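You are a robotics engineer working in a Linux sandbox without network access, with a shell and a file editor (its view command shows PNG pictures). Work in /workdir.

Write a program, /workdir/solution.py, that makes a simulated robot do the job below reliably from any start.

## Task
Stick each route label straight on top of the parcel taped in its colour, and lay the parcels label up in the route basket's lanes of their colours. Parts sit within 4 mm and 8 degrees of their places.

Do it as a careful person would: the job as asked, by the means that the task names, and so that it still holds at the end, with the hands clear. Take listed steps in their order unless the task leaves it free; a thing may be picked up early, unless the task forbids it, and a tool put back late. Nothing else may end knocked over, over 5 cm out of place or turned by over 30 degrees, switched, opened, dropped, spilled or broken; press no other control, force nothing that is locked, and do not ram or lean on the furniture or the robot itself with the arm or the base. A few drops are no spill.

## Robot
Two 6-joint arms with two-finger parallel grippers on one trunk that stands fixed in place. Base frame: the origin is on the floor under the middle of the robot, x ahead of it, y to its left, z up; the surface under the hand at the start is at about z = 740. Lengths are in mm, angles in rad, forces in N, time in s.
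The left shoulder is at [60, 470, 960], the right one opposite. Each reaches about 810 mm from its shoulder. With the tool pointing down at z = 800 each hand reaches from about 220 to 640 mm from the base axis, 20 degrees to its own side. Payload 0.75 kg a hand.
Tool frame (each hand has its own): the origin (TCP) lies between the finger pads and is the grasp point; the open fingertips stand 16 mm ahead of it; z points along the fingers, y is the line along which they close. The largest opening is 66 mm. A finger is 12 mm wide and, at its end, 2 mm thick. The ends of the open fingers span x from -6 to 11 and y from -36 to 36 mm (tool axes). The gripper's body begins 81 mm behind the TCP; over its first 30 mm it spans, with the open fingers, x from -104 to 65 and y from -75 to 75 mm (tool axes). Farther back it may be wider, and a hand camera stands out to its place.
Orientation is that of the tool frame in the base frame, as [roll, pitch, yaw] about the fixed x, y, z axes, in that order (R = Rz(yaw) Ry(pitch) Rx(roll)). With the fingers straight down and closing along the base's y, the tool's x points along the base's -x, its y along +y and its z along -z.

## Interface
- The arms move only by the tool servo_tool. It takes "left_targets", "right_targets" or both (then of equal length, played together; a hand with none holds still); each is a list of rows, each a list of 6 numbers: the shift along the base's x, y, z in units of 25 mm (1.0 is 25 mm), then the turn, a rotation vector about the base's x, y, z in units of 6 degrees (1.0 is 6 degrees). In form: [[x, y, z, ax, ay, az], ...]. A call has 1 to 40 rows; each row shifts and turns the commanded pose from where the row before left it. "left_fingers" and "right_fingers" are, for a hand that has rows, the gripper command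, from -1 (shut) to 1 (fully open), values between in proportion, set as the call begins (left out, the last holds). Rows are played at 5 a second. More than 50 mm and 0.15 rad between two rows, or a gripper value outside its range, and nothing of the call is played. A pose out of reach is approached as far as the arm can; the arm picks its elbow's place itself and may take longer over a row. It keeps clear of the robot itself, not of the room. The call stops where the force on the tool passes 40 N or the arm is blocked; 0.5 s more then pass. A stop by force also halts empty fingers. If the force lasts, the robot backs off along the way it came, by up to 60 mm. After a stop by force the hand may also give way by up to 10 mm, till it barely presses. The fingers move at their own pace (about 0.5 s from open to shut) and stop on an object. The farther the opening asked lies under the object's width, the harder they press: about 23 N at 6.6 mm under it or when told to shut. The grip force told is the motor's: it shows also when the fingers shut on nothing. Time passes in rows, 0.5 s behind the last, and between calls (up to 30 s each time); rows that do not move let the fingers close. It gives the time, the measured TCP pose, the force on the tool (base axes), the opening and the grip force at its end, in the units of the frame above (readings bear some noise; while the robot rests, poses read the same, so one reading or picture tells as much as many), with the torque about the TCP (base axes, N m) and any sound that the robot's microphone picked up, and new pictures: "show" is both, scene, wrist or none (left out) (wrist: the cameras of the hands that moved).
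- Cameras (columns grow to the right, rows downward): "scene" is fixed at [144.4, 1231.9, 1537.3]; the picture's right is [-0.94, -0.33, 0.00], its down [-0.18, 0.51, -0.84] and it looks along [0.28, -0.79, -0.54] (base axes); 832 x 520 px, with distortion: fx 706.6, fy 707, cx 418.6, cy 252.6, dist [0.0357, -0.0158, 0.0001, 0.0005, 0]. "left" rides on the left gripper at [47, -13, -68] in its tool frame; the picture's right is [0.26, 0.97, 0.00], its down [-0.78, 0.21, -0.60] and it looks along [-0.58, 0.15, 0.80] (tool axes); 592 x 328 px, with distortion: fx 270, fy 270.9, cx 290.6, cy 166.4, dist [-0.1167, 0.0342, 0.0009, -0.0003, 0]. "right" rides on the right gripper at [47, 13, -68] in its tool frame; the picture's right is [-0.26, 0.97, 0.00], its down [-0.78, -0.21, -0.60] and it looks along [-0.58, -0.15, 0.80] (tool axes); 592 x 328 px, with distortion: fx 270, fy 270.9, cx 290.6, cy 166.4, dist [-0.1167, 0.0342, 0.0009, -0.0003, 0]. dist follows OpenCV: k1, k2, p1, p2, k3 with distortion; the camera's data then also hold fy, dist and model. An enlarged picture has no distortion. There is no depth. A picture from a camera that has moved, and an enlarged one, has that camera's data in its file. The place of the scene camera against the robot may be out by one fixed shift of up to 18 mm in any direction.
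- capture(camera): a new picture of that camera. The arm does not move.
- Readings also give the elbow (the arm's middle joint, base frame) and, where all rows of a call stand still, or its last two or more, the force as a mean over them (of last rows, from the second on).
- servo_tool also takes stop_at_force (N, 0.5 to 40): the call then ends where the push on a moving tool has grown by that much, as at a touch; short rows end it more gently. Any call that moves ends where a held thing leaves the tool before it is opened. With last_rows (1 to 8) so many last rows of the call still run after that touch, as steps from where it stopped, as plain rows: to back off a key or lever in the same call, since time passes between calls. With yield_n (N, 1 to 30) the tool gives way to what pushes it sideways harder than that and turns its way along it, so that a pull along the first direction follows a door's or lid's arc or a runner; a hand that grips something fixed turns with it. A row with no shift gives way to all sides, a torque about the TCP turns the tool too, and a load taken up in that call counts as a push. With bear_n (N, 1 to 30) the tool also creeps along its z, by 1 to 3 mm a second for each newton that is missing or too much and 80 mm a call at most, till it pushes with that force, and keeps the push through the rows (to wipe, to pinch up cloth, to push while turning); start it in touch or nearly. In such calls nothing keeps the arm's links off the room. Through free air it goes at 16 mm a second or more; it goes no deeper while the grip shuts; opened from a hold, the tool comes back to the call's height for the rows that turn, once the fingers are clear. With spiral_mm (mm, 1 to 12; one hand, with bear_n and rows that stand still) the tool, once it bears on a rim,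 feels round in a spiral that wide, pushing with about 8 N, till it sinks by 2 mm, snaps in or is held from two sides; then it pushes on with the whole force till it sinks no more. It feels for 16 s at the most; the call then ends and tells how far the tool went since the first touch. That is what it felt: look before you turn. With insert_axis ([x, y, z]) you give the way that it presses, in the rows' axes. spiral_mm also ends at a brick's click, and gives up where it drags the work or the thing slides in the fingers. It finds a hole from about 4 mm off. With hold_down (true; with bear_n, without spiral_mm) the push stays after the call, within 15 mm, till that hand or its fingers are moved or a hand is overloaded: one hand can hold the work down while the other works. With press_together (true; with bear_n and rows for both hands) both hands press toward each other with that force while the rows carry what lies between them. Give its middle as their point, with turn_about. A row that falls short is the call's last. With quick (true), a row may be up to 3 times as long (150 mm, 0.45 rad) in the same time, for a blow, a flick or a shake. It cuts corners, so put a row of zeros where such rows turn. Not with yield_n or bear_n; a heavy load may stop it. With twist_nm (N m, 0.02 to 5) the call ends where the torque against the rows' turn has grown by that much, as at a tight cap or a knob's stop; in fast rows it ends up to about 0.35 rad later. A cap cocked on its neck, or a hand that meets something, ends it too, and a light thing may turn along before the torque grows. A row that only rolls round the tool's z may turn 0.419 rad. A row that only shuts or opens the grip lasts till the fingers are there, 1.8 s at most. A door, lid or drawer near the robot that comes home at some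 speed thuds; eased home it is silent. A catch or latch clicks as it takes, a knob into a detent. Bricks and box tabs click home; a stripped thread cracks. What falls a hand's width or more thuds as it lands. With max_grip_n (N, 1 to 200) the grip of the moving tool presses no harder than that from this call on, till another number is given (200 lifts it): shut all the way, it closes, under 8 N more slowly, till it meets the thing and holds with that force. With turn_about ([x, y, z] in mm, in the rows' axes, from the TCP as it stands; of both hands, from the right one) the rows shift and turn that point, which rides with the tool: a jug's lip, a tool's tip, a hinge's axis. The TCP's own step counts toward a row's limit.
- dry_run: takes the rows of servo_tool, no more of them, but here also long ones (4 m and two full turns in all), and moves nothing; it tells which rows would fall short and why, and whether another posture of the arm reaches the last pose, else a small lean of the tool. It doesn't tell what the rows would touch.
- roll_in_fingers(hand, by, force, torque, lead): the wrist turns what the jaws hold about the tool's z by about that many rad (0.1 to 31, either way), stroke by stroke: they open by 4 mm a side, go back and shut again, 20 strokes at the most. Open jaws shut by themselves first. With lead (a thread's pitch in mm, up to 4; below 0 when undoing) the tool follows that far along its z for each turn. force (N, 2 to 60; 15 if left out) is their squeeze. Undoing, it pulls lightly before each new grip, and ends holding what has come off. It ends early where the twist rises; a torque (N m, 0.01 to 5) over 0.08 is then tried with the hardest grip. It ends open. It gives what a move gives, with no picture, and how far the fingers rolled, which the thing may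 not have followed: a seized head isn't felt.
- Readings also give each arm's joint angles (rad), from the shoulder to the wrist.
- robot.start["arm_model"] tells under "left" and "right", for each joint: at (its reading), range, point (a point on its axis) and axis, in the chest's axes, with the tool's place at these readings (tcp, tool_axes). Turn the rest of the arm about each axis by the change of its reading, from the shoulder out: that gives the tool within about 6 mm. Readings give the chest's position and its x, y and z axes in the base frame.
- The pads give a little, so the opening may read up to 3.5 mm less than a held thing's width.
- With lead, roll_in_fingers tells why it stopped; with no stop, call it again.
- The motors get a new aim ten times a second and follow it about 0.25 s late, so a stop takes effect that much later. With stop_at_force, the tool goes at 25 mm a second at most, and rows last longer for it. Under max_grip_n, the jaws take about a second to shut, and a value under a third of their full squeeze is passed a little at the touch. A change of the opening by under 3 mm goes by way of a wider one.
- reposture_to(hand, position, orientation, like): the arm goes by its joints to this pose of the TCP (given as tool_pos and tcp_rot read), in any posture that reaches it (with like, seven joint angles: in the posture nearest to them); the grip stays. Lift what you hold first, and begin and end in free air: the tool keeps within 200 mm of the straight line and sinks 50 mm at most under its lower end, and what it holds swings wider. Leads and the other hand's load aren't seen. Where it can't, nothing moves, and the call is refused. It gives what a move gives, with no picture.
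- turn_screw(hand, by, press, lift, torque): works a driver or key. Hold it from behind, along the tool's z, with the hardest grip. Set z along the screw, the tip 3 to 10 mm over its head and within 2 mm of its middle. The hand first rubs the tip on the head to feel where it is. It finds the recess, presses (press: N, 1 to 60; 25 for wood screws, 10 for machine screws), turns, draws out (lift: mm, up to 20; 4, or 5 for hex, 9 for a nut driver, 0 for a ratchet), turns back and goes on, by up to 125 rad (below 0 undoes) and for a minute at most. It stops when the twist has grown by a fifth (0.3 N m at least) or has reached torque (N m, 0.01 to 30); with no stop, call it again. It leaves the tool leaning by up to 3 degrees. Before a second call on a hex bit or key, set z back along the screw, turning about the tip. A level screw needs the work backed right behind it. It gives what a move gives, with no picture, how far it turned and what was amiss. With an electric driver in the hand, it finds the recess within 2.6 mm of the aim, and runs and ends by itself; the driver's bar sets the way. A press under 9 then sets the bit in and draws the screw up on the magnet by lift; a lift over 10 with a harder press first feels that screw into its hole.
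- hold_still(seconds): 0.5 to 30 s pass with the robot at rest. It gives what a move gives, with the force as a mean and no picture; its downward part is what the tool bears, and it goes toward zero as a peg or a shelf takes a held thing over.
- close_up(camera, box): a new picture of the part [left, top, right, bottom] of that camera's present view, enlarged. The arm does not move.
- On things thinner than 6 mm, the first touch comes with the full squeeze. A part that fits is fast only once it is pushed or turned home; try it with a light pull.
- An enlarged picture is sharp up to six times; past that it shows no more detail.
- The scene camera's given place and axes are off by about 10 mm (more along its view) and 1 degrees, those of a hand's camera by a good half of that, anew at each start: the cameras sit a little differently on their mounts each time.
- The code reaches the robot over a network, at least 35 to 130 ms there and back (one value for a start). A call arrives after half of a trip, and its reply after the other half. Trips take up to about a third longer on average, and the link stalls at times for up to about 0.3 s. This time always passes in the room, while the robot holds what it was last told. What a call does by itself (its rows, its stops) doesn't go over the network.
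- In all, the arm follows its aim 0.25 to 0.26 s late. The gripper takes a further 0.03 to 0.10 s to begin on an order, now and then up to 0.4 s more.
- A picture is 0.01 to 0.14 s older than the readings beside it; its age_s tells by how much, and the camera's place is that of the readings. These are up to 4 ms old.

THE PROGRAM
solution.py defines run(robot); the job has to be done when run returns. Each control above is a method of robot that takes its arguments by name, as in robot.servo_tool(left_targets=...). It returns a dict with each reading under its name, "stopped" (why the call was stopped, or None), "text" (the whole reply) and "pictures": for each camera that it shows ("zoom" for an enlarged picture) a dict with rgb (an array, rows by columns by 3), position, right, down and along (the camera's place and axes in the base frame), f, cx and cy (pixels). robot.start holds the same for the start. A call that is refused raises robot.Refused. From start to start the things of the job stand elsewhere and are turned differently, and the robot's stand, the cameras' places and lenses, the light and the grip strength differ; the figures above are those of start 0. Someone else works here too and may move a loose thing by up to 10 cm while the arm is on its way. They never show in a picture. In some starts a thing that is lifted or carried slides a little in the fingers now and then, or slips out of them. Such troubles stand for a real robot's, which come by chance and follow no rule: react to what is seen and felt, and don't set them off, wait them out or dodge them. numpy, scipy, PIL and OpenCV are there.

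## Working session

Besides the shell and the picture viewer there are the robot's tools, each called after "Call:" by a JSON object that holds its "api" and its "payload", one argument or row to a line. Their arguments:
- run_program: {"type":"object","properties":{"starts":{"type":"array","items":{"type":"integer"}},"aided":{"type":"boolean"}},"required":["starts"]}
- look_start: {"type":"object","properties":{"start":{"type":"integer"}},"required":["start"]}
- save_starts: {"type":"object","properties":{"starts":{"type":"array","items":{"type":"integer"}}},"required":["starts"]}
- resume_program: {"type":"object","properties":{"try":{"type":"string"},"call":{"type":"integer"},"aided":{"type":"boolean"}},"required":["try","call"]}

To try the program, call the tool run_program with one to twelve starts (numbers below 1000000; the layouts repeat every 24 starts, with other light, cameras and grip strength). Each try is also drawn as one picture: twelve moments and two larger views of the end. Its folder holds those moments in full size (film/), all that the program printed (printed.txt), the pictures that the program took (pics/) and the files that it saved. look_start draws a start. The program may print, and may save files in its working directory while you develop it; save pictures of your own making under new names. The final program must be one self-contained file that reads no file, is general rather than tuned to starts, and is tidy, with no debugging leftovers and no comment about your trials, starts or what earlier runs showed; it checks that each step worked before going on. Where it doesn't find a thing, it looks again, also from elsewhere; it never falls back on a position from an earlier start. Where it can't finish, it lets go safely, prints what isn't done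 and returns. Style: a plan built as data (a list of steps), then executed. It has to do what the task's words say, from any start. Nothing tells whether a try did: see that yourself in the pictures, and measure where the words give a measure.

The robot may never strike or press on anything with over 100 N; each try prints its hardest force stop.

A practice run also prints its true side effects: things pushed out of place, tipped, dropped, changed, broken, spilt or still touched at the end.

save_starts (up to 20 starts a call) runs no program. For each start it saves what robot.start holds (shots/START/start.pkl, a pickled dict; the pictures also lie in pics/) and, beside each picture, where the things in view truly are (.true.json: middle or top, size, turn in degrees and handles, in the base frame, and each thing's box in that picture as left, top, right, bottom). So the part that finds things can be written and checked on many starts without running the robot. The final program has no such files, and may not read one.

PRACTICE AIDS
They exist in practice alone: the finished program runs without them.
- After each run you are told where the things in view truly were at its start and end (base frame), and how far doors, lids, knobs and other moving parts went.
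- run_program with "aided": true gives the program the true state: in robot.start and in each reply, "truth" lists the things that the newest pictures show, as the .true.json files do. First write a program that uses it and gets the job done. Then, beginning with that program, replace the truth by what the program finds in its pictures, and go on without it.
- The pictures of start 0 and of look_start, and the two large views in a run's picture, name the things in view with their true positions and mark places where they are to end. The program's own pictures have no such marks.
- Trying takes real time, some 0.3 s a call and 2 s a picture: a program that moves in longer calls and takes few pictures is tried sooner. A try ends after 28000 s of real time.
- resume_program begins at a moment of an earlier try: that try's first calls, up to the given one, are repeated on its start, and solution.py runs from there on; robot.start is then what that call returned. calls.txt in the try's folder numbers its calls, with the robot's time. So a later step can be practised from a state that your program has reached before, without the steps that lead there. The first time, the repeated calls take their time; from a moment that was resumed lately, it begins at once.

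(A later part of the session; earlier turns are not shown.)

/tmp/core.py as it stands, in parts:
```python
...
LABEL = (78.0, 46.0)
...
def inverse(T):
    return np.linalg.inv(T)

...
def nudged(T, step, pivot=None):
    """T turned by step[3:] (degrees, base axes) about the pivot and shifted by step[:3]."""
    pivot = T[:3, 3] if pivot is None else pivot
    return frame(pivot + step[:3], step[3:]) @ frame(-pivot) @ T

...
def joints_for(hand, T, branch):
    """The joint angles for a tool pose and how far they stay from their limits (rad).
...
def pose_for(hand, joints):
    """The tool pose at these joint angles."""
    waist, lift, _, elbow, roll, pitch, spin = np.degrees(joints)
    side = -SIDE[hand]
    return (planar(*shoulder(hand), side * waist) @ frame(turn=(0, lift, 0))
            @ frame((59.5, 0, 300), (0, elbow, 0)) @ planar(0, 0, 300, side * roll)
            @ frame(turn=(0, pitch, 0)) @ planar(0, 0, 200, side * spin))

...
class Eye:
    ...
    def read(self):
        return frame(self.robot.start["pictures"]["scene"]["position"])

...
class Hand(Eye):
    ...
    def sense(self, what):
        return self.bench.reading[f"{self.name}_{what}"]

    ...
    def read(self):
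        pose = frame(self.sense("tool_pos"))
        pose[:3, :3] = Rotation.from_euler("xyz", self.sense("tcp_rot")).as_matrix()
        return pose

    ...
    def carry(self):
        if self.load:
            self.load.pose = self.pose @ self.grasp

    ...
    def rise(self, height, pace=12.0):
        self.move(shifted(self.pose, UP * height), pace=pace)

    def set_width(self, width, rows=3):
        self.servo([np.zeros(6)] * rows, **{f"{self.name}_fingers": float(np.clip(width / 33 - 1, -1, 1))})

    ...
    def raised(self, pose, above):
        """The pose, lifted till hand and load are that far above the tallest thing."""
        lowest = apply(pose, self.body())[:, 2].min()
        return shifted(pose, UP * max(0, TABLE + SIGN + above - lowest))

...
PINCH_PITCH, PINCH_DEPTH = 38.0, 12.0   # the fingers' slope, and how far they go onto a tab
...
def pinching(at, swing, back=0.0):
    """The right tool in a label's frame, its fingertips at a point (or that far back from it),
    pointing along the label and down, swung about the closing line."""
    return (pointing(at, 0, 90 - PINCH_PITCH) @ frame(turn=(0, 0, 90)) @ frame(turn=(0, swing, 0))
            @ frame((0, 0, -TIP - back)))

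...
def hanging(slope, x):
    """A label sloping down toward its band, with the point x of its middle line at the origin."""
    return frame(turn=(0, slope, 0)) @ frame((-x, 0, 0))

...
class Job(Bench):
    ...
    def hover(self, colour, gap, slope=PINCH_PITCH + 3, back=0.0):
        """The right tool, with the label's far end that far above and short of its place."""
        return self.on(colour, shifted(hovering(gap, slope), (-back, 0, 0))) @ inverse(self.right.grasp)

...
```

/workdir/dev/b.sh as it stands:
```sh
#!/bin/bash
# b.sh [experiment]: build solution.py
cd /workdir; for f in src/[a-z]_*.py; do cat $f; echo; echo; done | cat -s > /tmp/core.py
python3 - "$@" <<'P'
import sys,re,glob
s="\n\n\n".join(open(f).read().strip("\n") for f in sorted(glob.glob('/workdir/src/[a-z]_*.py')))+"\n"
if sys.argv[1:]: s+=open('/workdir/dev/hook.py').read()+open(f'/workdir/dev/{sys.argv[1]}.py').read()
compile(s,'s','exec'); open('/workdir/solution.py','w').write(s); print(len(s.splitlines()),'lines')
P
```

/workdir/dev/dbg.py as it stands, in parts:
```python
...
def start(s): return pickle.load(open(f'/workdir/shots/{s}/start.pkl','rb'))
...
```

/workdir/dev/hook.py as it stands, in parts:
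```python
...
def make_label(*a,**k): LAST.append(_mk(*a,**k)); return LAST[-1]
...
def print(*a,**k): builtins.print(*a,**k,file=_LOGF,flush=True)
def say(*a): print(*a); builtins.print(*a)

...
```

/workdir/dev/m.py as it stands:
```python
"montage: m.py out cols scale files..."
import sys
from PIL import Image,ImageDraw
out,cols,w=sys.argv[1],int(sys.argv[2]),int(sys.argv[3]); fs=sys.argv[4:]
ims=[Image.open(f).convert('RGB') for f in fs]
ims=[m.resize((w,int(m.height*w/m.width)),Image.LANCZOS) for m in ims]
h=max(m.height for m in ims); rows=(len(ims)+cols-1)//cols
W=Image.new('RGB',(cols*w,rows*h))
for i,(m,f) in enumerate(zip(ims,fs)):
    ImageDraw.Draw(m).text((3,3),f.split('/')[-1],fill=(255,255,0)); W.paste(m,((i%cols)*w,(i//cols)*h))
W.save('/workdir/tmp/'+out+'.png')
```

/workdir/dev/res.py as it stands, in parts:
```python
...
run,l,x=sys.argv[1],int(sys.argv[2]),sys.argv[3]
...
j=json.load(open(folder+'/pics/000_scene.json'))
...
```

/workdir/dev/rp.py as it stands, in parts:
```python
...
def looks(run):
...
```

```bash
cd /workdir; R=runs/037_start6; S=runs/037_start7; T=runs/037_start20; grep -A12 "^!! stick yellow" $S/log.txt | cut -c1-170; echo;  awk '/== fetch yellow/{f=1} f' $T/log.txt | cut -c1-170 | head -16; python3 dev/m.py a 3 640 $R/L016*.jpg $R/pics/051_right.png $R/L021*.jpg $S/L053*.jpg $S/L054*.jpg $S/L055*.jpg $T/L033* $T/L035* $T/L037*
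```

```text
!! stick yellow Trouble('the yellow has been moved') 
== recover t 297.0 c 204 wall 568
 L51 c211 scene missed [] err [ 9.5 -4.1 -8.3 -0.4  1.   0.3] bas:407/410~0.98 yel:91/92~0.97 gre:138/139~0.99 ora:86/102~0.72 dis:224/224~1.00
== stick yellow t 310.6 c 211 wall 586
== fetch yellow t 310.6 c 211 wall 586
 L52 c212 scene missed [] err [ 8.8 -3.5 -8.7 -0.5  0.9  0.3] bas:405/408~0.98 yel:88/89~0.98 gre:138/139~0.99 ora:80/98~0.72 dis:224/224~1.00
 L53 c216 left missed [] err [ 0.7  0.7 -3.5  2.1 -3.2 -2.9] red:27/27~1.00 yel:73/97~0.70 gre:99/100~0.99 dis:62/64~0.91
 L54 c220 left missed [] err [-0.4  0.6 -2.9  2.1 -3.4 -3.4] yel:69/86~0.77 gre:37/37~1.00
      settle 2.4 [-2.6  0.1 31.  -0.7] -> [ 1.2  2.  31.6  0.3] 3 F [0.4, 0.4, 3.3]
 L55 c230 left missed [] err [-1.   0.5 -2.1  2.  -3.5 -3.4] gre:34/36~0.93
 L56 c233 left missed [] err [-1.   0.5 -2.1  2.  -3.5 -3.4] 
 L57 c235 left missed [] err [-1.   0.5 -2.1  2.  -3.5 -3.4] 
      settle 2.5 [-0.3 -1.5 10.2 -0.3] -> [-0.3 -1.5 10.2 -0.3] 0 F [-7.1, 7.0, 1.0]

== fetch yellow t 194.1 c 115 wall 428
 L29 c116 scene missed [] err [-9.6 17.9 12.   0.2  0.2 -0.2] red:116/121~0.95 yel:71/119~0.55 ora:76/115~0.51 bas:207/230~0.81 dis:193/194~0.99 gre:79/83~0.95 pur:101/11
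 L30 c120 left missed [] err [ 1.3  0.8  0.2 -1.8 -1.7  1.4] yel:79/97~0.71 ora:104/108~0.96 bas:56/58~0.97
 L31 c123 left missed [] err [ 1.1  1.2 -0.8 -1.9 -1.4  1.6] yel:70/84~0.61 ora:56/56~1.00
      settle 2.4 [-0.4  1.6 32.2 -0.2] -> [-0.4  1.6 32.2 -0.2] 0 F [1.6, 1.4, 2.4]
 L32 c131 left missed [] err [ 1.1  1.2 -0.8 -1.9 -1.4  1.6] 
 L33 c133 left missed [] err [ 1.1  1.2 -0.8 -1.9 -1.4  1.6] 
 L34 c135 left missed [] err [ 1.1  1.2 -0.8 -1.9 -1.4  1.6] 
      settle 2.5 [-2.3  0.2  8.9 -0. ] -> [-2.3  0.2  8.9 -0. ] 0 F [-6.3, 11.0, 1.2]
 L35 c137 left missed [] err [ 1.1  1.2 -0.8 -1.9 -1.4  1.6] 
      settle 4.0 [ 0.8 -0.2  0.1  0. ] -> [ 0.8 -0.2  0.1  0. ] 0 F [-4.7, 8.2, 5.3]
 L36 c141 left missed [] err [-3.2 -1.6  0.8 -1.2  1.3 -0.3] yel:72/81~0.87 dis:28/28~1.00
== peel yellow t 231.5 c 141 wall 483
 L37 c146 right missed ['dispenser'] err [ 11.2 -11.6 -12.    0.5   4.8  -2. ] dis:38/64~0.45
!! peel yellow Trouble('the right camera does not see the dispenser where it was') 
== recover t 241.0 c 146 wall 494Traceback (most recent call last):
  File "/workdir/dev/m.py", line 5, in <module>
    ims=[Image.open(f).convert('RGB') for f in fs]
         ~~~~~~~~~~^^^
    fp = builtins.open(filename, "rb")
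FileNotFoundError: [Errno 2] No such file or directory: 'runs/037_start6/pics/051_right.png'
```

View /workdir/tmp/a.png

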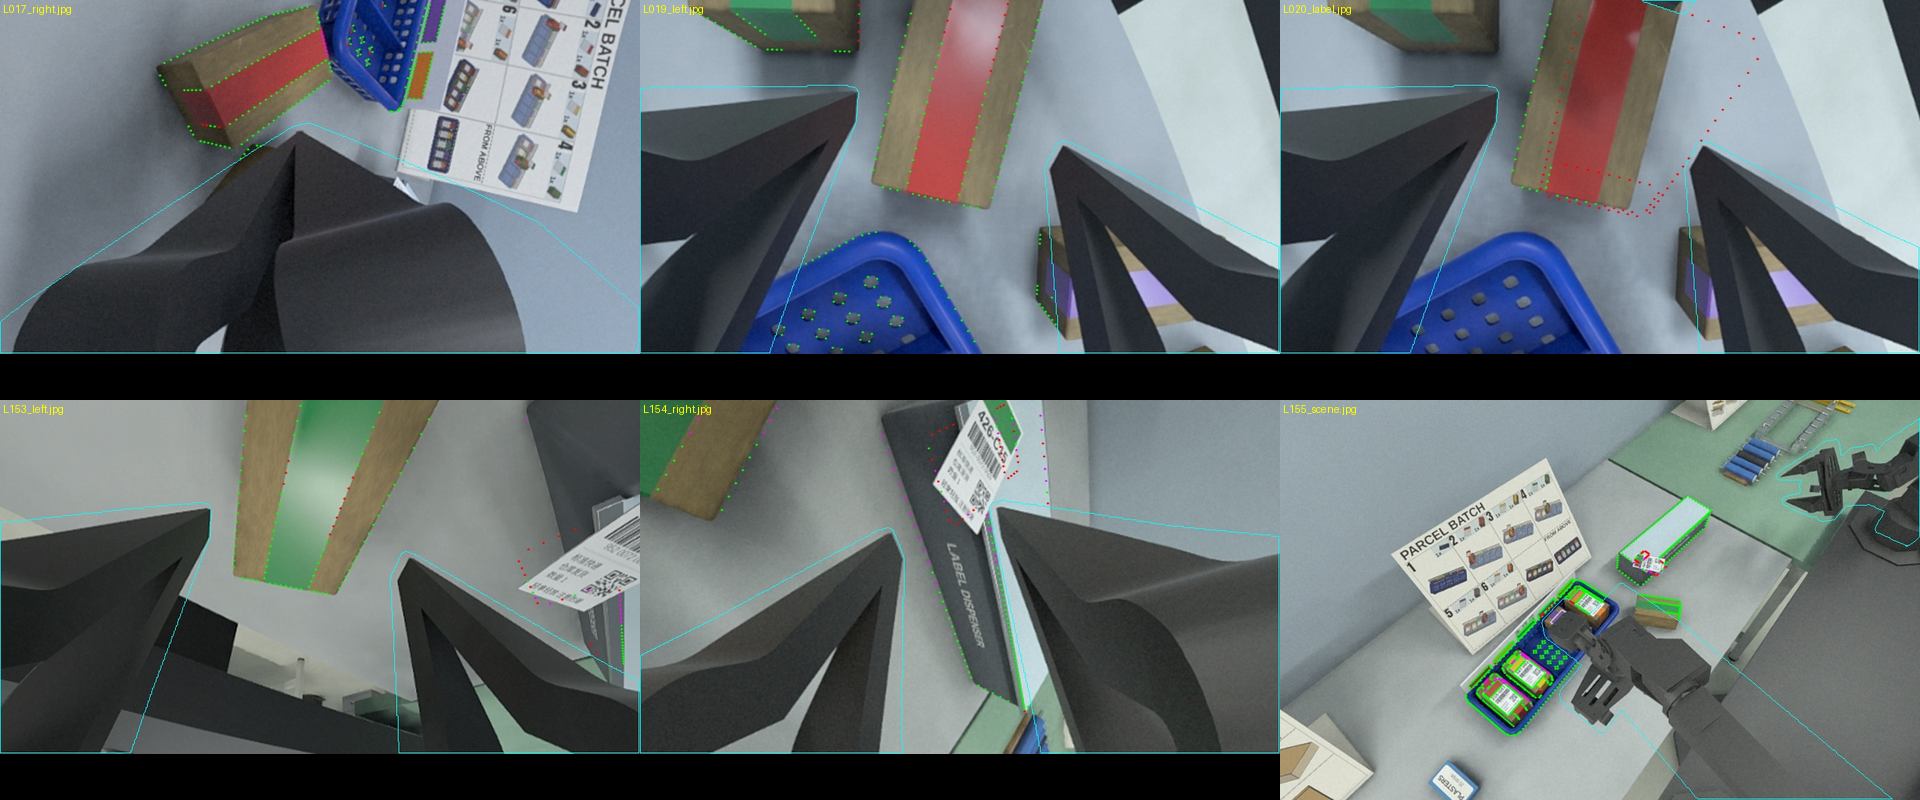

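```bash
cd /workdir; R=runs/037_start6; S=runs/037_start7; T=runs/037_start20; ls $R/pics/*right.png | tr '\n' ' '; P=$(ls $R/pics/*right.png | awk -F'[/_]' '$(NF-1)>=49' | head -1); python3 dev/m.py a 3 640 $R/L016*.jpg $P $R/L021*.jpg $S/L053*.jpg $S/L054*.jpg $S/L055*.jpg $T/L033* $T/L035* $T/L037*
```

```text
runs/037_start6/pics/000_right.png runs/037_start6/pics/002_right.png runs/037_start6/pics/053_right.png runs/037_start6/pics/057_right.png runs/037_start6/pics/059_right.png runs/037_start6/pics/063_right.png runs/037_start6/pics/066_right.png runs/037_start6/pics/088_right.png runs/037_start6/pics/110_right.png runs/037_start6/pics/130_right.png runs/037_start6/pics/150_right.png 
```

View /workdir/tmp/a.png

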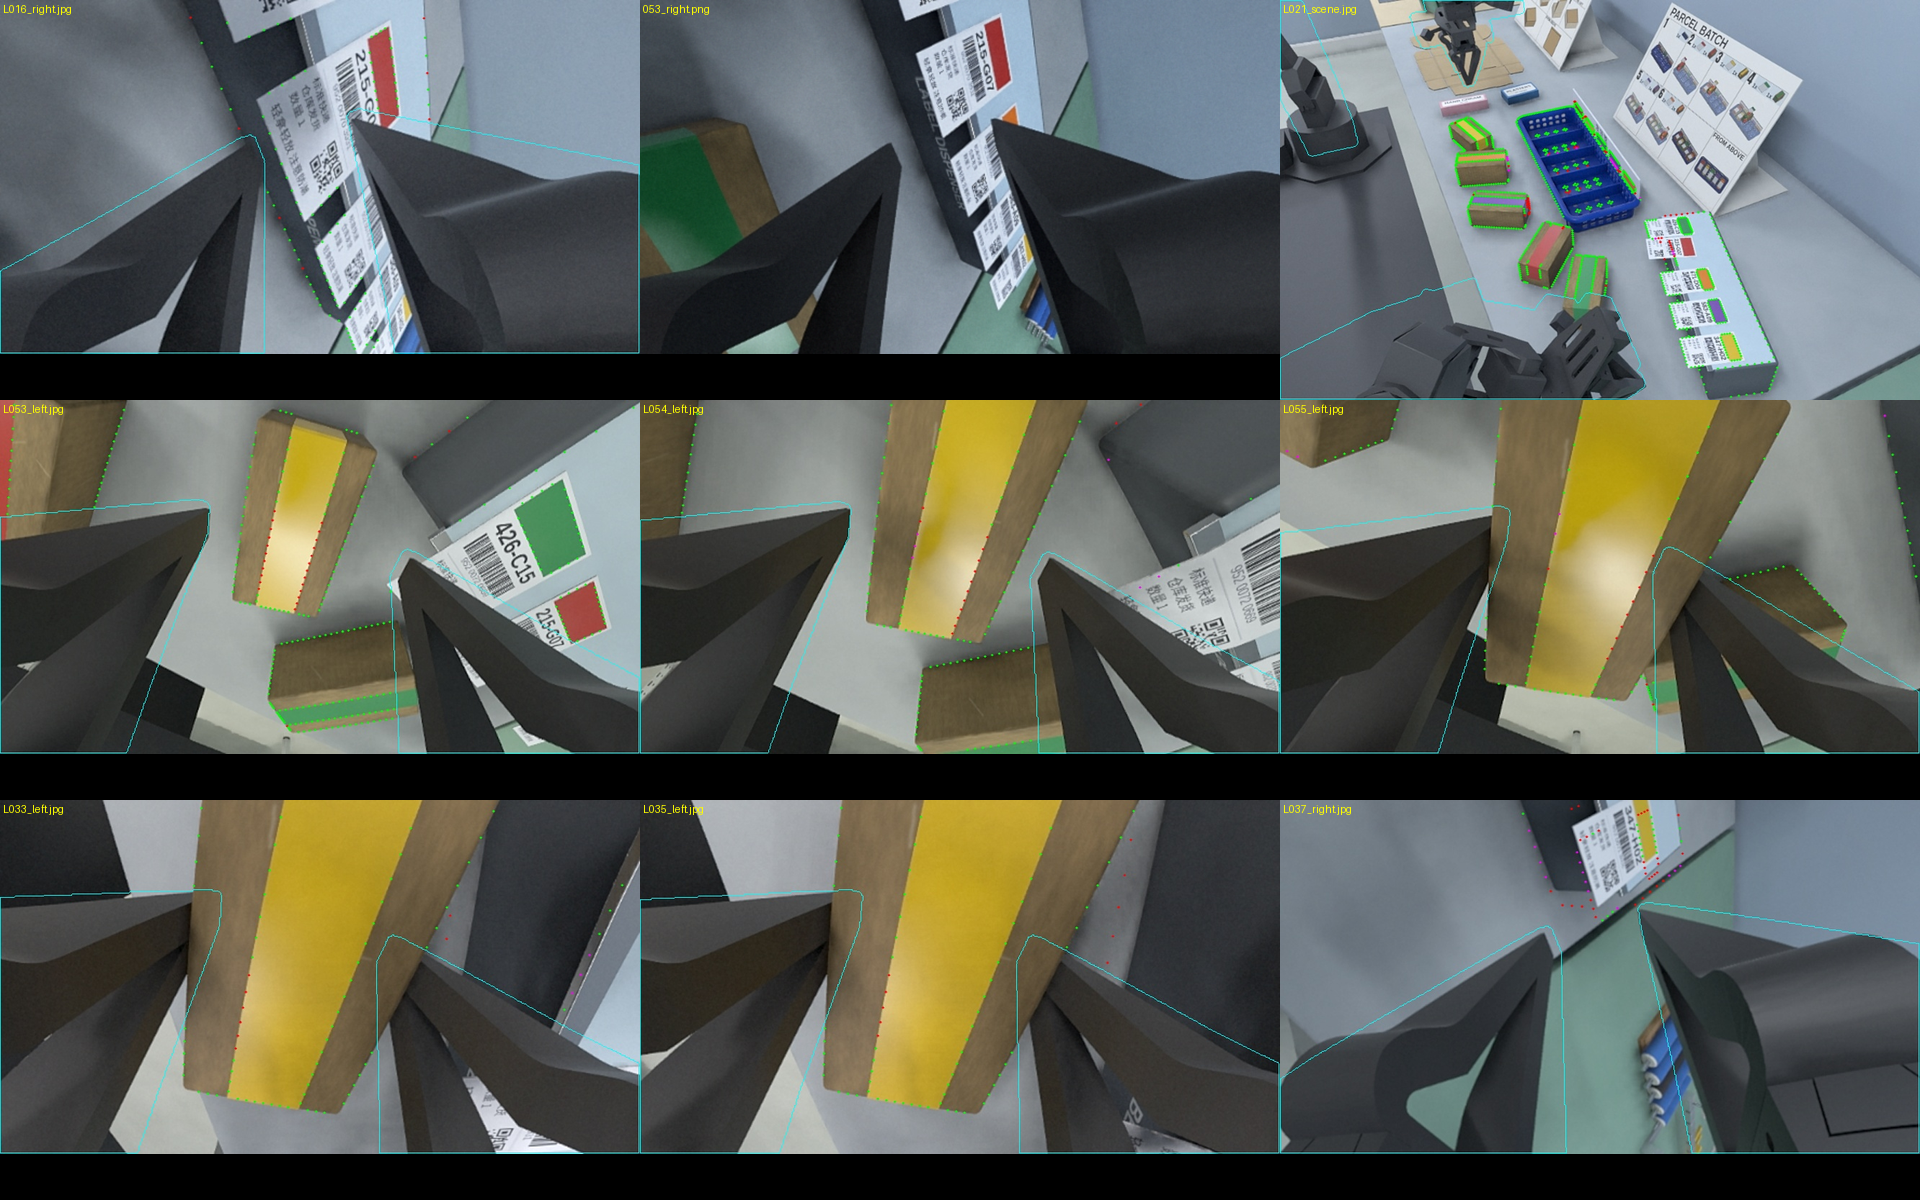

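```bash
cd /workdir; R=runs/037_start6; cat > /tmp/t.py <<'E'
exec(open('/workdir/dev/rp.py').read())
import re
fs=[]
def alllooks(run):
    run=glob.glob(f'/workdir/runs/{run}')[0]; out=[]
    pics=[p for p in sorted(glob.glob(run+'/pics/*.png'),key=lambda p:int(os.path.basename(p).split('_')[0])) if not os.path.basename(p).startswith('000_')]
    with open(run+'/looks.pkl','rb') as f:
        while True:
            try: d=pickle.loads(zlib.decompress(pickle.load(f)))
            except EOFError: break
            d['pic']=pics[d['n']-1]; out.append(d)
    return out
for run in ('037_start6','037_start19','037_start21','037_start2'):
    A=alllooks(run); k=0
    for d in A:
        if d['eye']=='right' and d['reading']['right_width']<10 and d['eyes']['right']['load'] is None and k<(1 if run.endswith('6') else 3):
            k+=1; fs.append(d['pic']); print(run,d['pic'],d['reading']['right_width'],d['reading']['right_grip_force'],d['reading'].get('sound'),[(n[:3],t['centre'],t['yaw']) for n,t in d['truth'].items() if 'route label' in n and (t['centre'][2]>820 or run.endswith('6'))])
os.system('python3 /workdir/dev/m.py a 3 640 '+' '.join(fs[:9]))
print(list(A[5]['reading']))
E
python3 /tmp/t.py
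```

```text
037_start6 /workdir/runs/037_start6/pics/063_right.png 0.0 25.6 None [('red', [536.0, -40.0, 815.0], -112.0), ('yel', [486.0, -230.0, 815.0], -107.0), ('gre', [558.0, 3.0, 815.0], -107.0), ('pur', [504.0, -172.0, 815.0], -107.0), ('ora', [522.0, -114.0, 815.0], -107.0)]
037_start19 /workdir/runs/037_start19/pics/073_right.png 0.2 33.6 None [('pur', [548.0, -165.0, 867.0], -85.0)]
037_start19 /workdir/runs/037_start19/pics/213_right.png 0.2 31.1 None [('yel', [554.0, -222.0, 867.0], -85.0)]
037_start19 /workdir/runs/037_start19/pics/341_right.png 0.2 30.7 None [('red', [538.0, -41.0, 866.0], -85.0)]
037_start21 /workdir/runs/037_start21/pics/077_right.png 0.3 33.3 None [('gre', [478.0, 2.0, 865.0], -77.0)]
037_start21 /workdir/runs/037_start21/pics/213_right.png 0.3 30.9 None [('yel', [535.0, -232.0, 865.0], -76.0)]
037_start21 /workdir/runs/037_start21/pics/346_right.png 0.3 30.2 None [('pur', [521.0, -173.0, 864.0], -76.0)]
037_start2 /workdir/runs/037_start2/pics/072_right.png 0.4 20.9 None [('gre', [522.0, 30.0, 864.0], -99.0)]
037_start2 /workdir/runs/037_start2/pics/289_right.png 0.4 20.8 None [('yel', [492.0, -216.0, 865.0], -98.0)]
037_start2 /workdir/runs/037_start2/pics/426_right.png 0.4 21.3 None [('pur', [501.0, -154.0, 864.0], -98.0)]
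['stopped', 'time', 'left_tool_pos', 'left_tcp_rot', 'left_wrist_force', 'left_ft_torque', 'left_width', 'left_grip_force', 'left_joint angles', 'left_elbow', 'right_tool_pos', 'right_tcp_rot', 'right_wrist_force', 'right_ft_torque', 'right_width', 'right_grip_force', 'right_joint angles', 'right_elbow', "right joints allow a turn about the tool's z of", 'chest position', 'chest axes']
```

View /workdir/tmp/a.png

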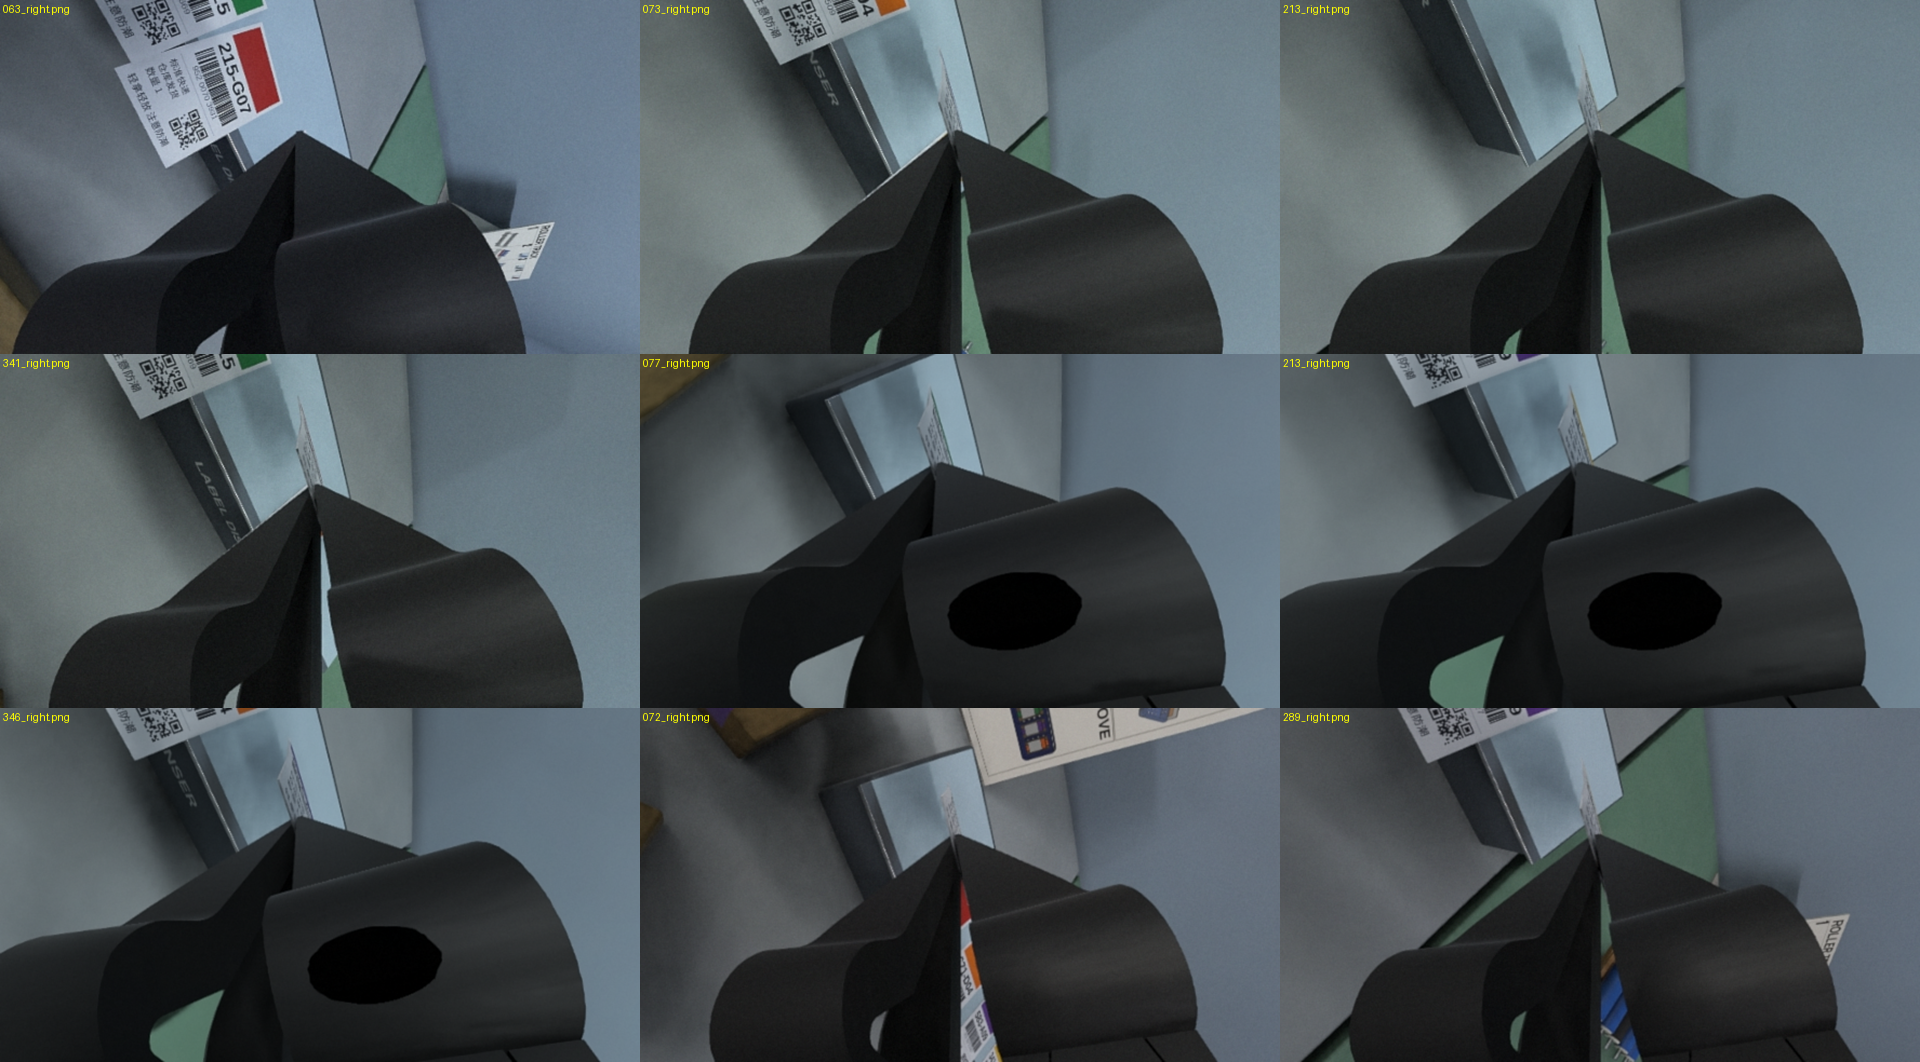

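```bash
cd /workdir; cat > dev/x6.py <<'E'
def go(job):
    r=job.right; rb=job.robot
    def show(tag):
        t=job.reading['text']; rep=rb.capture(camera='right'); l=TRUTH.get('red route label')
        say(tag,r.width,r.sense('grip_force'),r.read[:3,3],r.sense('wrist_force'),job.reading['stopped'],l['centre'],l['yaw'],[x for x in t.split('\n') if not x.startswith(('left','right_','chest','time'))])
    show('open'); r.set_width(0); show('shut')
    for k in range(6): r.rise(12,pace=8); show(k)
E
python3 dev/res.py 037_start6 16 x6
```

```text
1900 lines
037_start6 call 47
```

Call:
{"api": "resume_program", "payload": {
  "try": "037_start6",
  "call": 47,
  "aided": true
}}

```text
start 6: the program ran to its end; ended at 103 s after 16 calls; force stops 0; side effects: red label is still touched; picture: runs/038_start6/film.png
truly, at the start (base frame, mm): route basket middle [506.0, 315.0, 787.0], turned -94.0 degrees; red-taped parcel middle [340.0, 108.0, 765.0], turned -167.0 degrees; red route label middle [540.0, -56.0, 815.0], turned -107.0 degrees; yellow-taped parcel middle [332.0, 514.0, 761.0], turned -164.0 degrees; yellow route label middle [486.0, -230.0, 815.0], turned -107.0 degrees; green-taped parcel middle [386.0, -29.0, 768.0], turned -32.0 degrees; green route label middle [558.0, 3.0, 815.0], turned -107.0 degrees; purple-taped parcel middle [317.0, 234.0, 763.0], turned -120.0 degrees; purple route label middle [504.0, -172.0, 815.0], turned -107.0 degrees; orange-taped parcel middle [324.0, 378.0, 766.0], turned 71.0 degrees; orange route label middle [522.0, -114.0, 815.0], turned -107.0 degrees; label dispenser middle [555.0, -124.0, 777.0], turned -107.0 degrees
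truly, at the end (base frame, mm): route basket middle [506.0, 315.0, 787.0], turned -94.0 degrees; red-taped parcel middle [359.0, 81.0, 765.0], turned 135.0 degrees; red route label middle [536.0, -56.0, 864.0], turned -109.0 degrees; yellow-taped parcel middle [332.0, 514.0, 761.0], turned -164.0 degrees; yellow route label middle [486.0, -230.0, 815.0], turned -107.0 degrees; green-taped parcel middle [386.0, -29.0, 768.0], turned -32.0 degrees; green route label middle [558.0, 3.0, 815.0], turned -107.0 degrees; purple-taped parcel middle [317.0, 234.0, 763.0], turned -120.0 degrees; purple route label middle [504.0, -172.0, 815.0], turned -107.0 degrees; orange-taped parcel middle [324.0, 378.0, 766.0], turned 71.0 degrees; orange route label middle [522.0, -114.0, 815.0], turned -107.0 degrees; label dispenser middle [556.0, -124.0, 777.0], turned -107.0 degrees; hand cream box middle [355.0, 680.0, 753.0], turned -5.0 degrees; plaster box middle [505.0, 680.0, 751.0], turned 5.0 degrees; leaflet middle [781.0, 264.0, 873.0], turned -89.0 degrees
open 33.1 0.1 [502.5 -45.8 823.5] [-6.3, -9.7, 3.2] None [540.0, -56.0, 815.0] -107.0 []
shut 0.4 33.0 [505.8 -44.9 833.4] [-6.6, -8.8, 7.9] None [544.0, -56.0, 823.0] -109.0 ["right joints allow a turn about the tool's z of: [2.793, -3.142]"]
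0 0.4 33.4 [505.8 -45.1 837.5] [5.9, 10.7, -3.8] None [544.0, -57.0, 825.0] -109.0 ["right joints allow a turn about the tool's z of: [2.793, -3.142]"]
1 0.4 32.7 [504.8 -46.9 846.3] [2.6, 3.7, -4.3] None [542.0, -58.0, 829.0] -109.0 ["right joints allow a turn about the tool's z of: [2.793, -3.142]"]
2 0.4 33.2 [504.3 -47.1 857.8] [1.5, 2.2, -4.1] None [540.0, -58.0, 835.0] -109.0 ["right joints allow a turn about the tool's z of: [2.793, -3.142]"]
3 0.4 33.0 [503.9 -47.5 869.7] [1.4, 2.5, -4.1] None [536.0, -57.0, 841.0] -109.0 ["right joints allow a turn about the tool's z of: [2.793, -3.142]"]
4 0.4 33.2 [504.  -47.4 880.6] [0.2, 0.6, -4.3] None [536.0, -57.0, 852.0] -109.0 ["right joints allow a turn about the tool's z of: [2.967, -3.142]"]
5 0.4 32.8 [504.3 -46.3 892.3] [-0.4, 0.3, -4.8] None [536.0, -56.0, 864.0] -109.0 ["right joints allow a turn about the tool's z of: [2.967, -3.142]"]
```

```bash
cd /workdir; grep -B3 "slipped" runs/*/log.txt | cut -c1-210 | head -50; grep -h "\[stop\]" runs/0[23]*/log.txt | cut -c1-160 | sort | uniq | head; cat > /tmp/t.py <<'E'
exec(open('/workdir/dev/rp.py').read())
def alllooks(run):
    out=[]
    with open(run+'/looks.pkl','rb') as f:
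        while True:
            try: out.append(pickle.loads(zlib.decompress(pickle.load(f))))
            except EOFError: break
    return out
for run in sorted(glob.glob('/workdir/runs/03[67]_*')):
    A=alllooks(run); w=[];dz=[];held=set()
    for a,d in zip(A,A[1:]):
        r=d['reading']
        if d['eye']=='right' and r['right_width']<10 and d['eyes']['right']['load'] is None:
            w.append(r['right_width']); dz.append(np.round(np.subtract(r['right_tool_pos'],a['reading']['right_tool_pos'])).astype(int).tolist())
        if d['eyes']['right']['load'] and r['right_width']<10: held.add(r['right_width'])
    print(os.path.basename(run),w,sorted(held),dz[:2])
E
python3 /tmp/t.py
```

```text
runs/028_start1/log.txt- L10 c31 left missed [] err [-0.  -1.9 -0.8  1.7 -1.2 -3.3] red:94/99~0.77 gre:75/88~0.80
runs/028_start1/log.txt- L11 c34 left missed [] err [ 0.1 -2.1 -0.7  1.7 -0.9 -3.9] red:89/89~1.00 gre:38/43~0.82
runs/028_start1/log.txt-   [stop] 38 stopped in row 5 (left hand): the held thing left the tool; the commanded pose is now the measured one
runs/028_start1/log.txt:!! fetch red Trouble('the red parcel slipped out') 
--
runs/028_start1/log.txt-RESULT green label [0. 0. 0. 1.] lane [ -0.1   1.    4.  179. ] own [1.7 0.2 0.6]
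runs/028_start1/log.txt-== retire t 902.5 c 688 wall 1095
runs/028_start1/log.txt-fetch ('red',) L7: the red has been moved
runs/028_start1/log.txt:fetch ('red',) L11: the red parcel slipped out
--
runs/032_start17/log.txt- L127 c532 left missed [] err [ 5.  10.5 -0.4  0.8  0.8  0.4] gre:29/29~1.00 ora:136/136~1.00
runs/032_start17/log.txt-      settle 2.0 [-1.9  0.5 30.6  0.4] -> [-1.9  0.5 30.6  0.4] 0 F [5.8, -7.0, -2.7]
runs/032_start17/log.txt-   [stop] 535 stopped in row 3 (left hand): the held thing left the tool; the commanded pose is now the measured one
runs/032_start17/log.txt:!! file orange Trouble('the orange parcel slipped out') 
--
runs/032_start17/log.txt-RESULT green label [-0.7 -1.2  0.  -0. ] lane [  -0.3    1.     4.  -180. ] own [-0.3 -0.8]
runs/032_start17/log.txt-== retire t 952.3 c 727 wall 1195
runs/032_start17/log.txt-fetch ('red',) L5: the right camera does not see the red where it was
runs/032_start17/log.txt:file ('orange',) L127: the orange parcel slipped out
   [stop] 274 stopped in row 6 (left hand): the held thing left the tool; the commanded pose is now the measured one
   [stop] 308 stopped in row 6 (left hand): the held thing left the tool; the commanded pose is now the measured one
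   [stop] 38 stopped in row 5 (left hand): the held thing left the tool; the commanded pose is now the measured one
   [stop] 535 stopped in row 3 (left hand): the held thing left the tool; the commanded pose is now the measured one
   [stop] 607 stopped in row 11 (left hand): the held thing left the tool; the commanded pose is now the measured one
036_start0 [0.4, 0.4, 0.4, 0.4, 0.4] [0.0, 0.4] [[2, 0, 70], [1, -1, 71]]
036_start10 [0.4, 0.4] [0.4] [[1, -1, 68], [3, 0, 71]]
036_start12 [0.2, 0.2, 0.2, 0.2, 0.2] [0.2] [[1, 0, 70], [1, 0, 68]]
036_start13 [0.4, 0.4, 0.4, 0.4, 0.4] [0.4] [[2, -1, 70], [1, -2, 70]]
036_start14 [0.3, 0.1, 0.3, 0.3, 0.3] [0.1, 0.3] [[1, -1, 70], [1, -1, 70]]
036_start15 [0.2, 0.2, 0.0, 0.0, 0.2] [0.0, 0.2] [[1, 0, 69], [0, 0, 70]]
036_start16 [0.2, 0.2, 0.2, 0.2, 0.2] [0.2] [[2, 0, 69], [0, 0, 68]]
036_start18 [0.3, 0.3, 0.3, 0.3, 0.3] [0.3] [[1, -3, 72], [2, -2, 71]]
036_start3 [0.0, 0.2, 0.2, 0.2, 0.2] [0.0, 0.2] [[3, 0, 72], [1, -2, 70]]
036_start4 [0.3, 0.0, 0.3, 0.3, 0.0] [0.0, 0.3] [[3, 1, 70], [1, 0, 71]]
036_start6 [] [] []
036_start9 [0.3, 0.3, 0.3, 0.3, 0.3] [0.3] [[3, -1, 70], [1, -1, 69]]
037_start1 [0.4, 0.4, 0.4, 0.4, 0.4] [0.4] [[1, -2, 70], [1, -2, 71]]
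037_start10 [0.0] [0.0] [[1, 0, 70]]
037_start17 [0.0] [0.0] [[1, 1, 70]]
037_start19 [0.2, 0.2, 0.2, 0.2, 0.2] [0.2] [[1, -1, 71], [1, 2, 73]]
037_start2 [0.4, 0.4, 0.4, 0.4, 0.4] [0.4] [[3, 1, 69], [2, -1, 70]]
037_start20 [0.2, 0.2, 0.2, 0.4, 0.2] [0.2, 0.4] [[3, 0, 68], [2, -2, 71]]
037_start21 [0.3, 0.3, 0.3, 0.3, 0.3] [0.3] [[4, -1, 72], [2, 0, 71]]
037_start23 [0.0, 0.2, 0.2, 0.0, 0.0] [0.0, 0.2] [[2, 0, 70], [3, -2, 70]]
037_start4 [0.3, 0.3, 0.3, 0.3, 0.3] [0.3] [[4, 0, 69], [2, 0, 70]]
037_start6 [0.0] [0.0] [[2, 1, 70]]
037_start7 [0.2, 0.2, 0.2, 0.2] [0.2] [[2, 0, 71], [1, 0, 70]]
037_start8 [0.3, 0.3, 0.3, 0.3, 0.3] [0.3] [[1, -4, 67], [1, 1, 69]]
```

```bash
cd /workdir; ls dev; cat > dev/x6.py <<'E'
def go(job):
    np.set_printoptions(precision=2,suppress=True)
    r=job.right; rb=job.robot; c='purple'
    r.set_width(0); r.rise(72,pace=8); r.rise(40,pace=20)
    r.load = make_label(c, np.eye(4)); r.grasp = inverse(pinching((0, 0, 0), 0)) @ hanging(PINCH_PITCH + 3, PINCH_DEPTH - LABEL[0] / 2); r.carry()
    say([ (j['at'],j['range']) for j in rb.r.start['arm_model']['right']['joints']] if 'arm_model' in rb.r.start else list(rb.r.start)[:3])
    def attempt(q,tag):
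        T=pose_for('right',q)
        try:
            job.reading=rb.reposture_to(hand='right',position=T[:3,3].tolist(),orientation=Rotation.from_matrix(T[:3,:3]).as_euler('xyz').tolist(),like=q.tolist()); say(tag,'ok',q,r.joints); return True
        except rb.Refused as e: say(tag,'refused',q,T[:3,3],e)
    goal=r.raised(job.hover(c,40,back=60),60)
    qp,qm=(joints_for('right',nudged(goal,-r.error),b)[0] for b in (1,-1))
    say('left',job.left.read[:3,3],'from',r.joints)
    if not attempt(qp,'plus'):
        for p in (-0.3,-0.1,0.1,0.3,qp[5]):
            q=qp.copy(); q[5]=p; attempt(q,p)
E
python3 dev/res.py 037_start10 15 x6
```

```text
_r.py
b.sh
dbg.py
e1.py
e2.py
e3.py
e4.py
e5.py
e6.py
ev.py
evc.py
hook.py
kin.py
lib0.py
m.py
res.py
rp.py
sub.py
sum.py
t1.py
t10.py
t11.py
t12.py
t13.py
t14.py
t15.py
t16.py
t17.py
t18.py
t19.py
t2.py
t20.py
t21.py
t22.py
t23.py
t24.py
t25.py
t26.py
t27.py
t3.py
t4.py
t5.py
t6.py
t7.py
t8.py
t9.py
x1.py
x2.py
x3.py
x4.py
x5.py
x6.py
x7.py
1910 lines
037_start10 call 48
```

Call:
{"api": "resume_program", "payload": {
  "try": "037_start10",
  "call": 48,
  "aided": false
}}

```text
start 10: the program ran to its end; ended at 105 s after 4 calls; force stops 0; side effects: purple label is still touched; picture: runs/039_start10/film.png
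truly, at the start (base frame, mm): route basket middle [550.0, 348.0, 787.0], turned 82.0 degrees; red-taped parcel middle [318.0, -60.0, 765.0], turned -84.0 degrees; red route label middle [558.0, -23.0, 815.0], turned -100.0 degrees; yellow-taped parcel middle [354.0, 481.0, 761.0], turned -56.0 degrees; yellow route label middle [527.0, -203.0, 815.0], turned -100.0 degrees; green-taped parcel middle [335.0, 53.0, 768.0], turned -174.0 degrees; green route label middle [569.0, 37.0, 815.0], turned -100.0 degrees; purple-taped parcel middle [341.0, 185.0, 763.0], turned -10.0 degrees; purple route label middle [537.0, -143.0, 815.0], turned -100.0 degrees; orange-taped parcel middle [315.0, 304.0, 766.0], turned -91.0 degrees; orange route label middle [548.0, -83.0, 815.0], turned -100.0 degrees; label dispenser middle [582.0, -89.0, 777.0], turned -100.0 degrees; leaflet middle [801.0, 179.0, 873.0], turned -87.0 degrees
truly, at the end (base frame, mm): route basket middle [550.0, 348.0, 787.0], turned 82.0 degrees; red-taped parcel middle [318.0, -60.0, 765.0], turned -84.0 degrees; red route label middle [559.0, -23.0, 815.0], turned -100.0 degrees; yellow-taped parcel middle [354.0, 481.0, 761.0], turned -56.0 degrees; yellow route label middle [527.0, -203.0, 815.0], turned -100.0 degrees; green-taped parcel middle [328.0, 51.0, 768.0], turned -169.0 degrees; green route label middle [569.0, 37.0, 815.0], turned -100.0 degrees; purple-taped parcel middle [398.0, 119.0, 763.0], turned -1.0 degrees; purple route label middle [531.0, -139.0, 901.0], turned -100.0 degrees; orange-taped parcel middle [315.0, 304.0, 766.0], turned -91.0 degrees; orange route label middle [548.0, -83.0, 815.0], turned -100.0 degrees; label dispenser middle [582.0, -89.0, 777.0],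 turned -100.0 degrees; track roller middle [525.0, -485.0, 762.0], turned 90.0 degrees; hand cream box middle [355.0, 730.0, 753.0], turned -5.0 degrees; track roller middle [525.0, -528.0, 762.0], turned 90.0 degrees; plaster box middle [505.0, 730.0, 751.0], turned 5.0 degrees
truly, parts that move: brown folding box left front ear turns from 90 (shut) to 0 (open) degrees: -0 at the start, -0 to -0 on the way, -0 at the end; brown folding box left side turns from 90 (shut) to 0 (open) degrees: -0 at the start, -0 to -0 on the way, -0 at the end
)
         ~~^^^^^
  File "solution.py", line 1899, in go
    say([ (j['at'],j['range']) for j in rb.r.start['arm_model']['right']['joints']] if 'arm_model' in rb.r.start else list(rb.r.start)[:3])
                                        ~~~~~~~~~~~~~~~~~~~~~~~~~~~~~~~~^^^^^^^^^^
KeyError: 'joints'
```

```bash
cd /workdir; sed -i "/arm_model/d" dev/x6.py; python3 dev/res.py 037_start10 15 x6; python3 - <<'E'
import pickle,glob
s=pickle.load(open(sorted(glob.glob('/workdir/shots/*/start.pkl'))[0],'rb')); print(s['arm_model']['right'])
E
```

```text
1909 lines
037_start10 call 48
{'at': [0.91874, 0.35273, 0.0, 1.15576, 0.00122, 1.65632, 0.91298], 'range': [[-3.05433, 3.05433], [-1.81514, 1.22173], [0.0, 0.0], [0.03491, 3.10669], [-3.05433, 3.05433], [-1.8326, 2.19911], [-3.05433, 3.05433]], 'point': [[60.0, -470.0, -48.1], [60.0, -470.0, 0.0], [60.0, -470.0, 0.0], [156.8, -343.2, 261.0], [277.9, -184.5, 273.4], [338.5, -105.2, 279.6], [336.9, -107.1, 174.9]], 'axis': [[0.0, 0.0, 1.0], [-0.7949, 0.6068, 0.0], [0.0, 0.0, 0.0], [-0.7949, 0.6068, 0.0], [0.6056, 0.7933, 0.0623], [-0.7949, 0.6067, 0.0012], [-0.015, -0.0177, -0.9997]], 'slides': [False, False, False, False, False, False, False], 'tcp': [335.5, -108.7, 79.9], 'tool_axes':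 [[-0.9999, -0.005, 0.0143], [-0.0053, 0.9998, -0.0176], [-0.0142, -0.0177, -0.9997]]}
```

Call:
{"api": "resume_program", "payload": {
  "try": "037_start10",
  "call": 48,
  "aided": false
}}

```text
start 10: the program ran to its end; ended at 111 s after 10 calls; force stops 0; side effects: purple label is still touched; picture: runs/040_start10/film.png
truly, at the start (base frame, mm): route basket middle [550.0, 348.0, 787.0], turned 82.0 degrees; red-taped parcel middle [318.0, -60.0, 765.0], turned -84.0 degrees; red route label middle [558.0, -23.0, 815.0], turned -100.0 degrees; yellow-taped parcel middle [354.0, 481.0, 761.0], turned -56.0 degrees; yellow route label middle [527.0, -203.0, 815.0], turned -100.0 degrees; green-taped parcel middle [335.0, 53.0, 768.0], turned -174.0 degrees; green route label middle [569.0, 37.0, 815.0], turned -100.0 degrees; purple-taped parcel middle [341.0, 185.0, 763.0], turned -10.0 degrees; purple route label middle [537.0, -143.0, 815.0], turned -100.0 degrees; orange-taped parcel middle [315.0, 304.0, 766.0], turned -91.0 degrees; orange route label middle [548.0, -83.0, 815.0], turned -100.0 degrees; label dispenser middle [582.0, -89.0, 777.0], turned -100.0 degrees; leaflet middle [801.0, 179.0, 873.0], turned -87.0 degrees
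truly, at the end (base frame, mm): route basket middle [550.0, 348.0, 787.0], turned 82.0 degrees; red-taped parcel middle [318.0, -60.0, 765.0], turned -84.0 degrees; red route label middle [559.0, -23.0, 815.0], turned -100.0 degrees; yellow-taped parcel middle [354.0, 481.0, 761.0], turned -56.0 degrees; yellow route label middle [527.0, -203.0, 815.0], turned -100.0 degrees; green-taped parcel middle [328.0, 51.0, 768.0], turned -169.0 degrees; green route label middle [569.0, 37.0, 815.0], turned -100.0 degrees; purple-taped parcel middle [398.0, 119.0, 763.0], turned -1.0 degrees; purple route label middle [397.0, 85.0, 915.0], turned 0.0 degrees; orange-taped parcel middle [315.0, 304.0, 766.0], turned -91.0 degrees; orange route label middle [548.0, -83.0, 815.0], turned -100.0 degrees; label dispenser middle [582.0, -89.0, 777.0], turned -100.0 degrees; hand cream box middle [355.0, 730.0, 753.0], turned -5.0 degrees; leaflet middle [801.0, 179.0, 873.0], turned -87.0 degrees; plaster box middle [505.0, 730.0, 751.0], turned 5.0 degrees
left [329.6 395.7 985.2] from [ 0.93  0.5   0.    1.55  2.02 -0.88  0.05]
plus refused [0.83 0.64 0.   1.19 0.8  0.87 0.3 ] [396.02  56.62 952.71] it found no way there; nothing moved
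-0.3 ok [ 0.83  0.64  0.    1.19  0.8  -0.3   0.3 ] [ 0.83  0.65  0.    1.21  0.81 -0.3   0.29]
-0.1 ok [ 0.83  0.64  0.    1.19  0.8  -0.1   0.3 ] [ 0.83  0.65  0.    1.21  0.82 -0.1   0.28]
0.1 ok [0.83 0.64 0.   1.19 0.8  0.1  0.3 ] [0.83 0.65 0.   1.2  0.8  0.1  0.3 ]
0.3 ok [0.83 0.64 0.   1.19 0.8  0.3  0.3 ] [0.83 0.65 0.   1.2  0.8  0.29 0.29]
0.8682643352708013 ok [0.83 0.64 0.   1.19 0.8  0.87 0.3 ] [0.83 0.65 0.   1.2  0.8  0.86 0.3 ]
```

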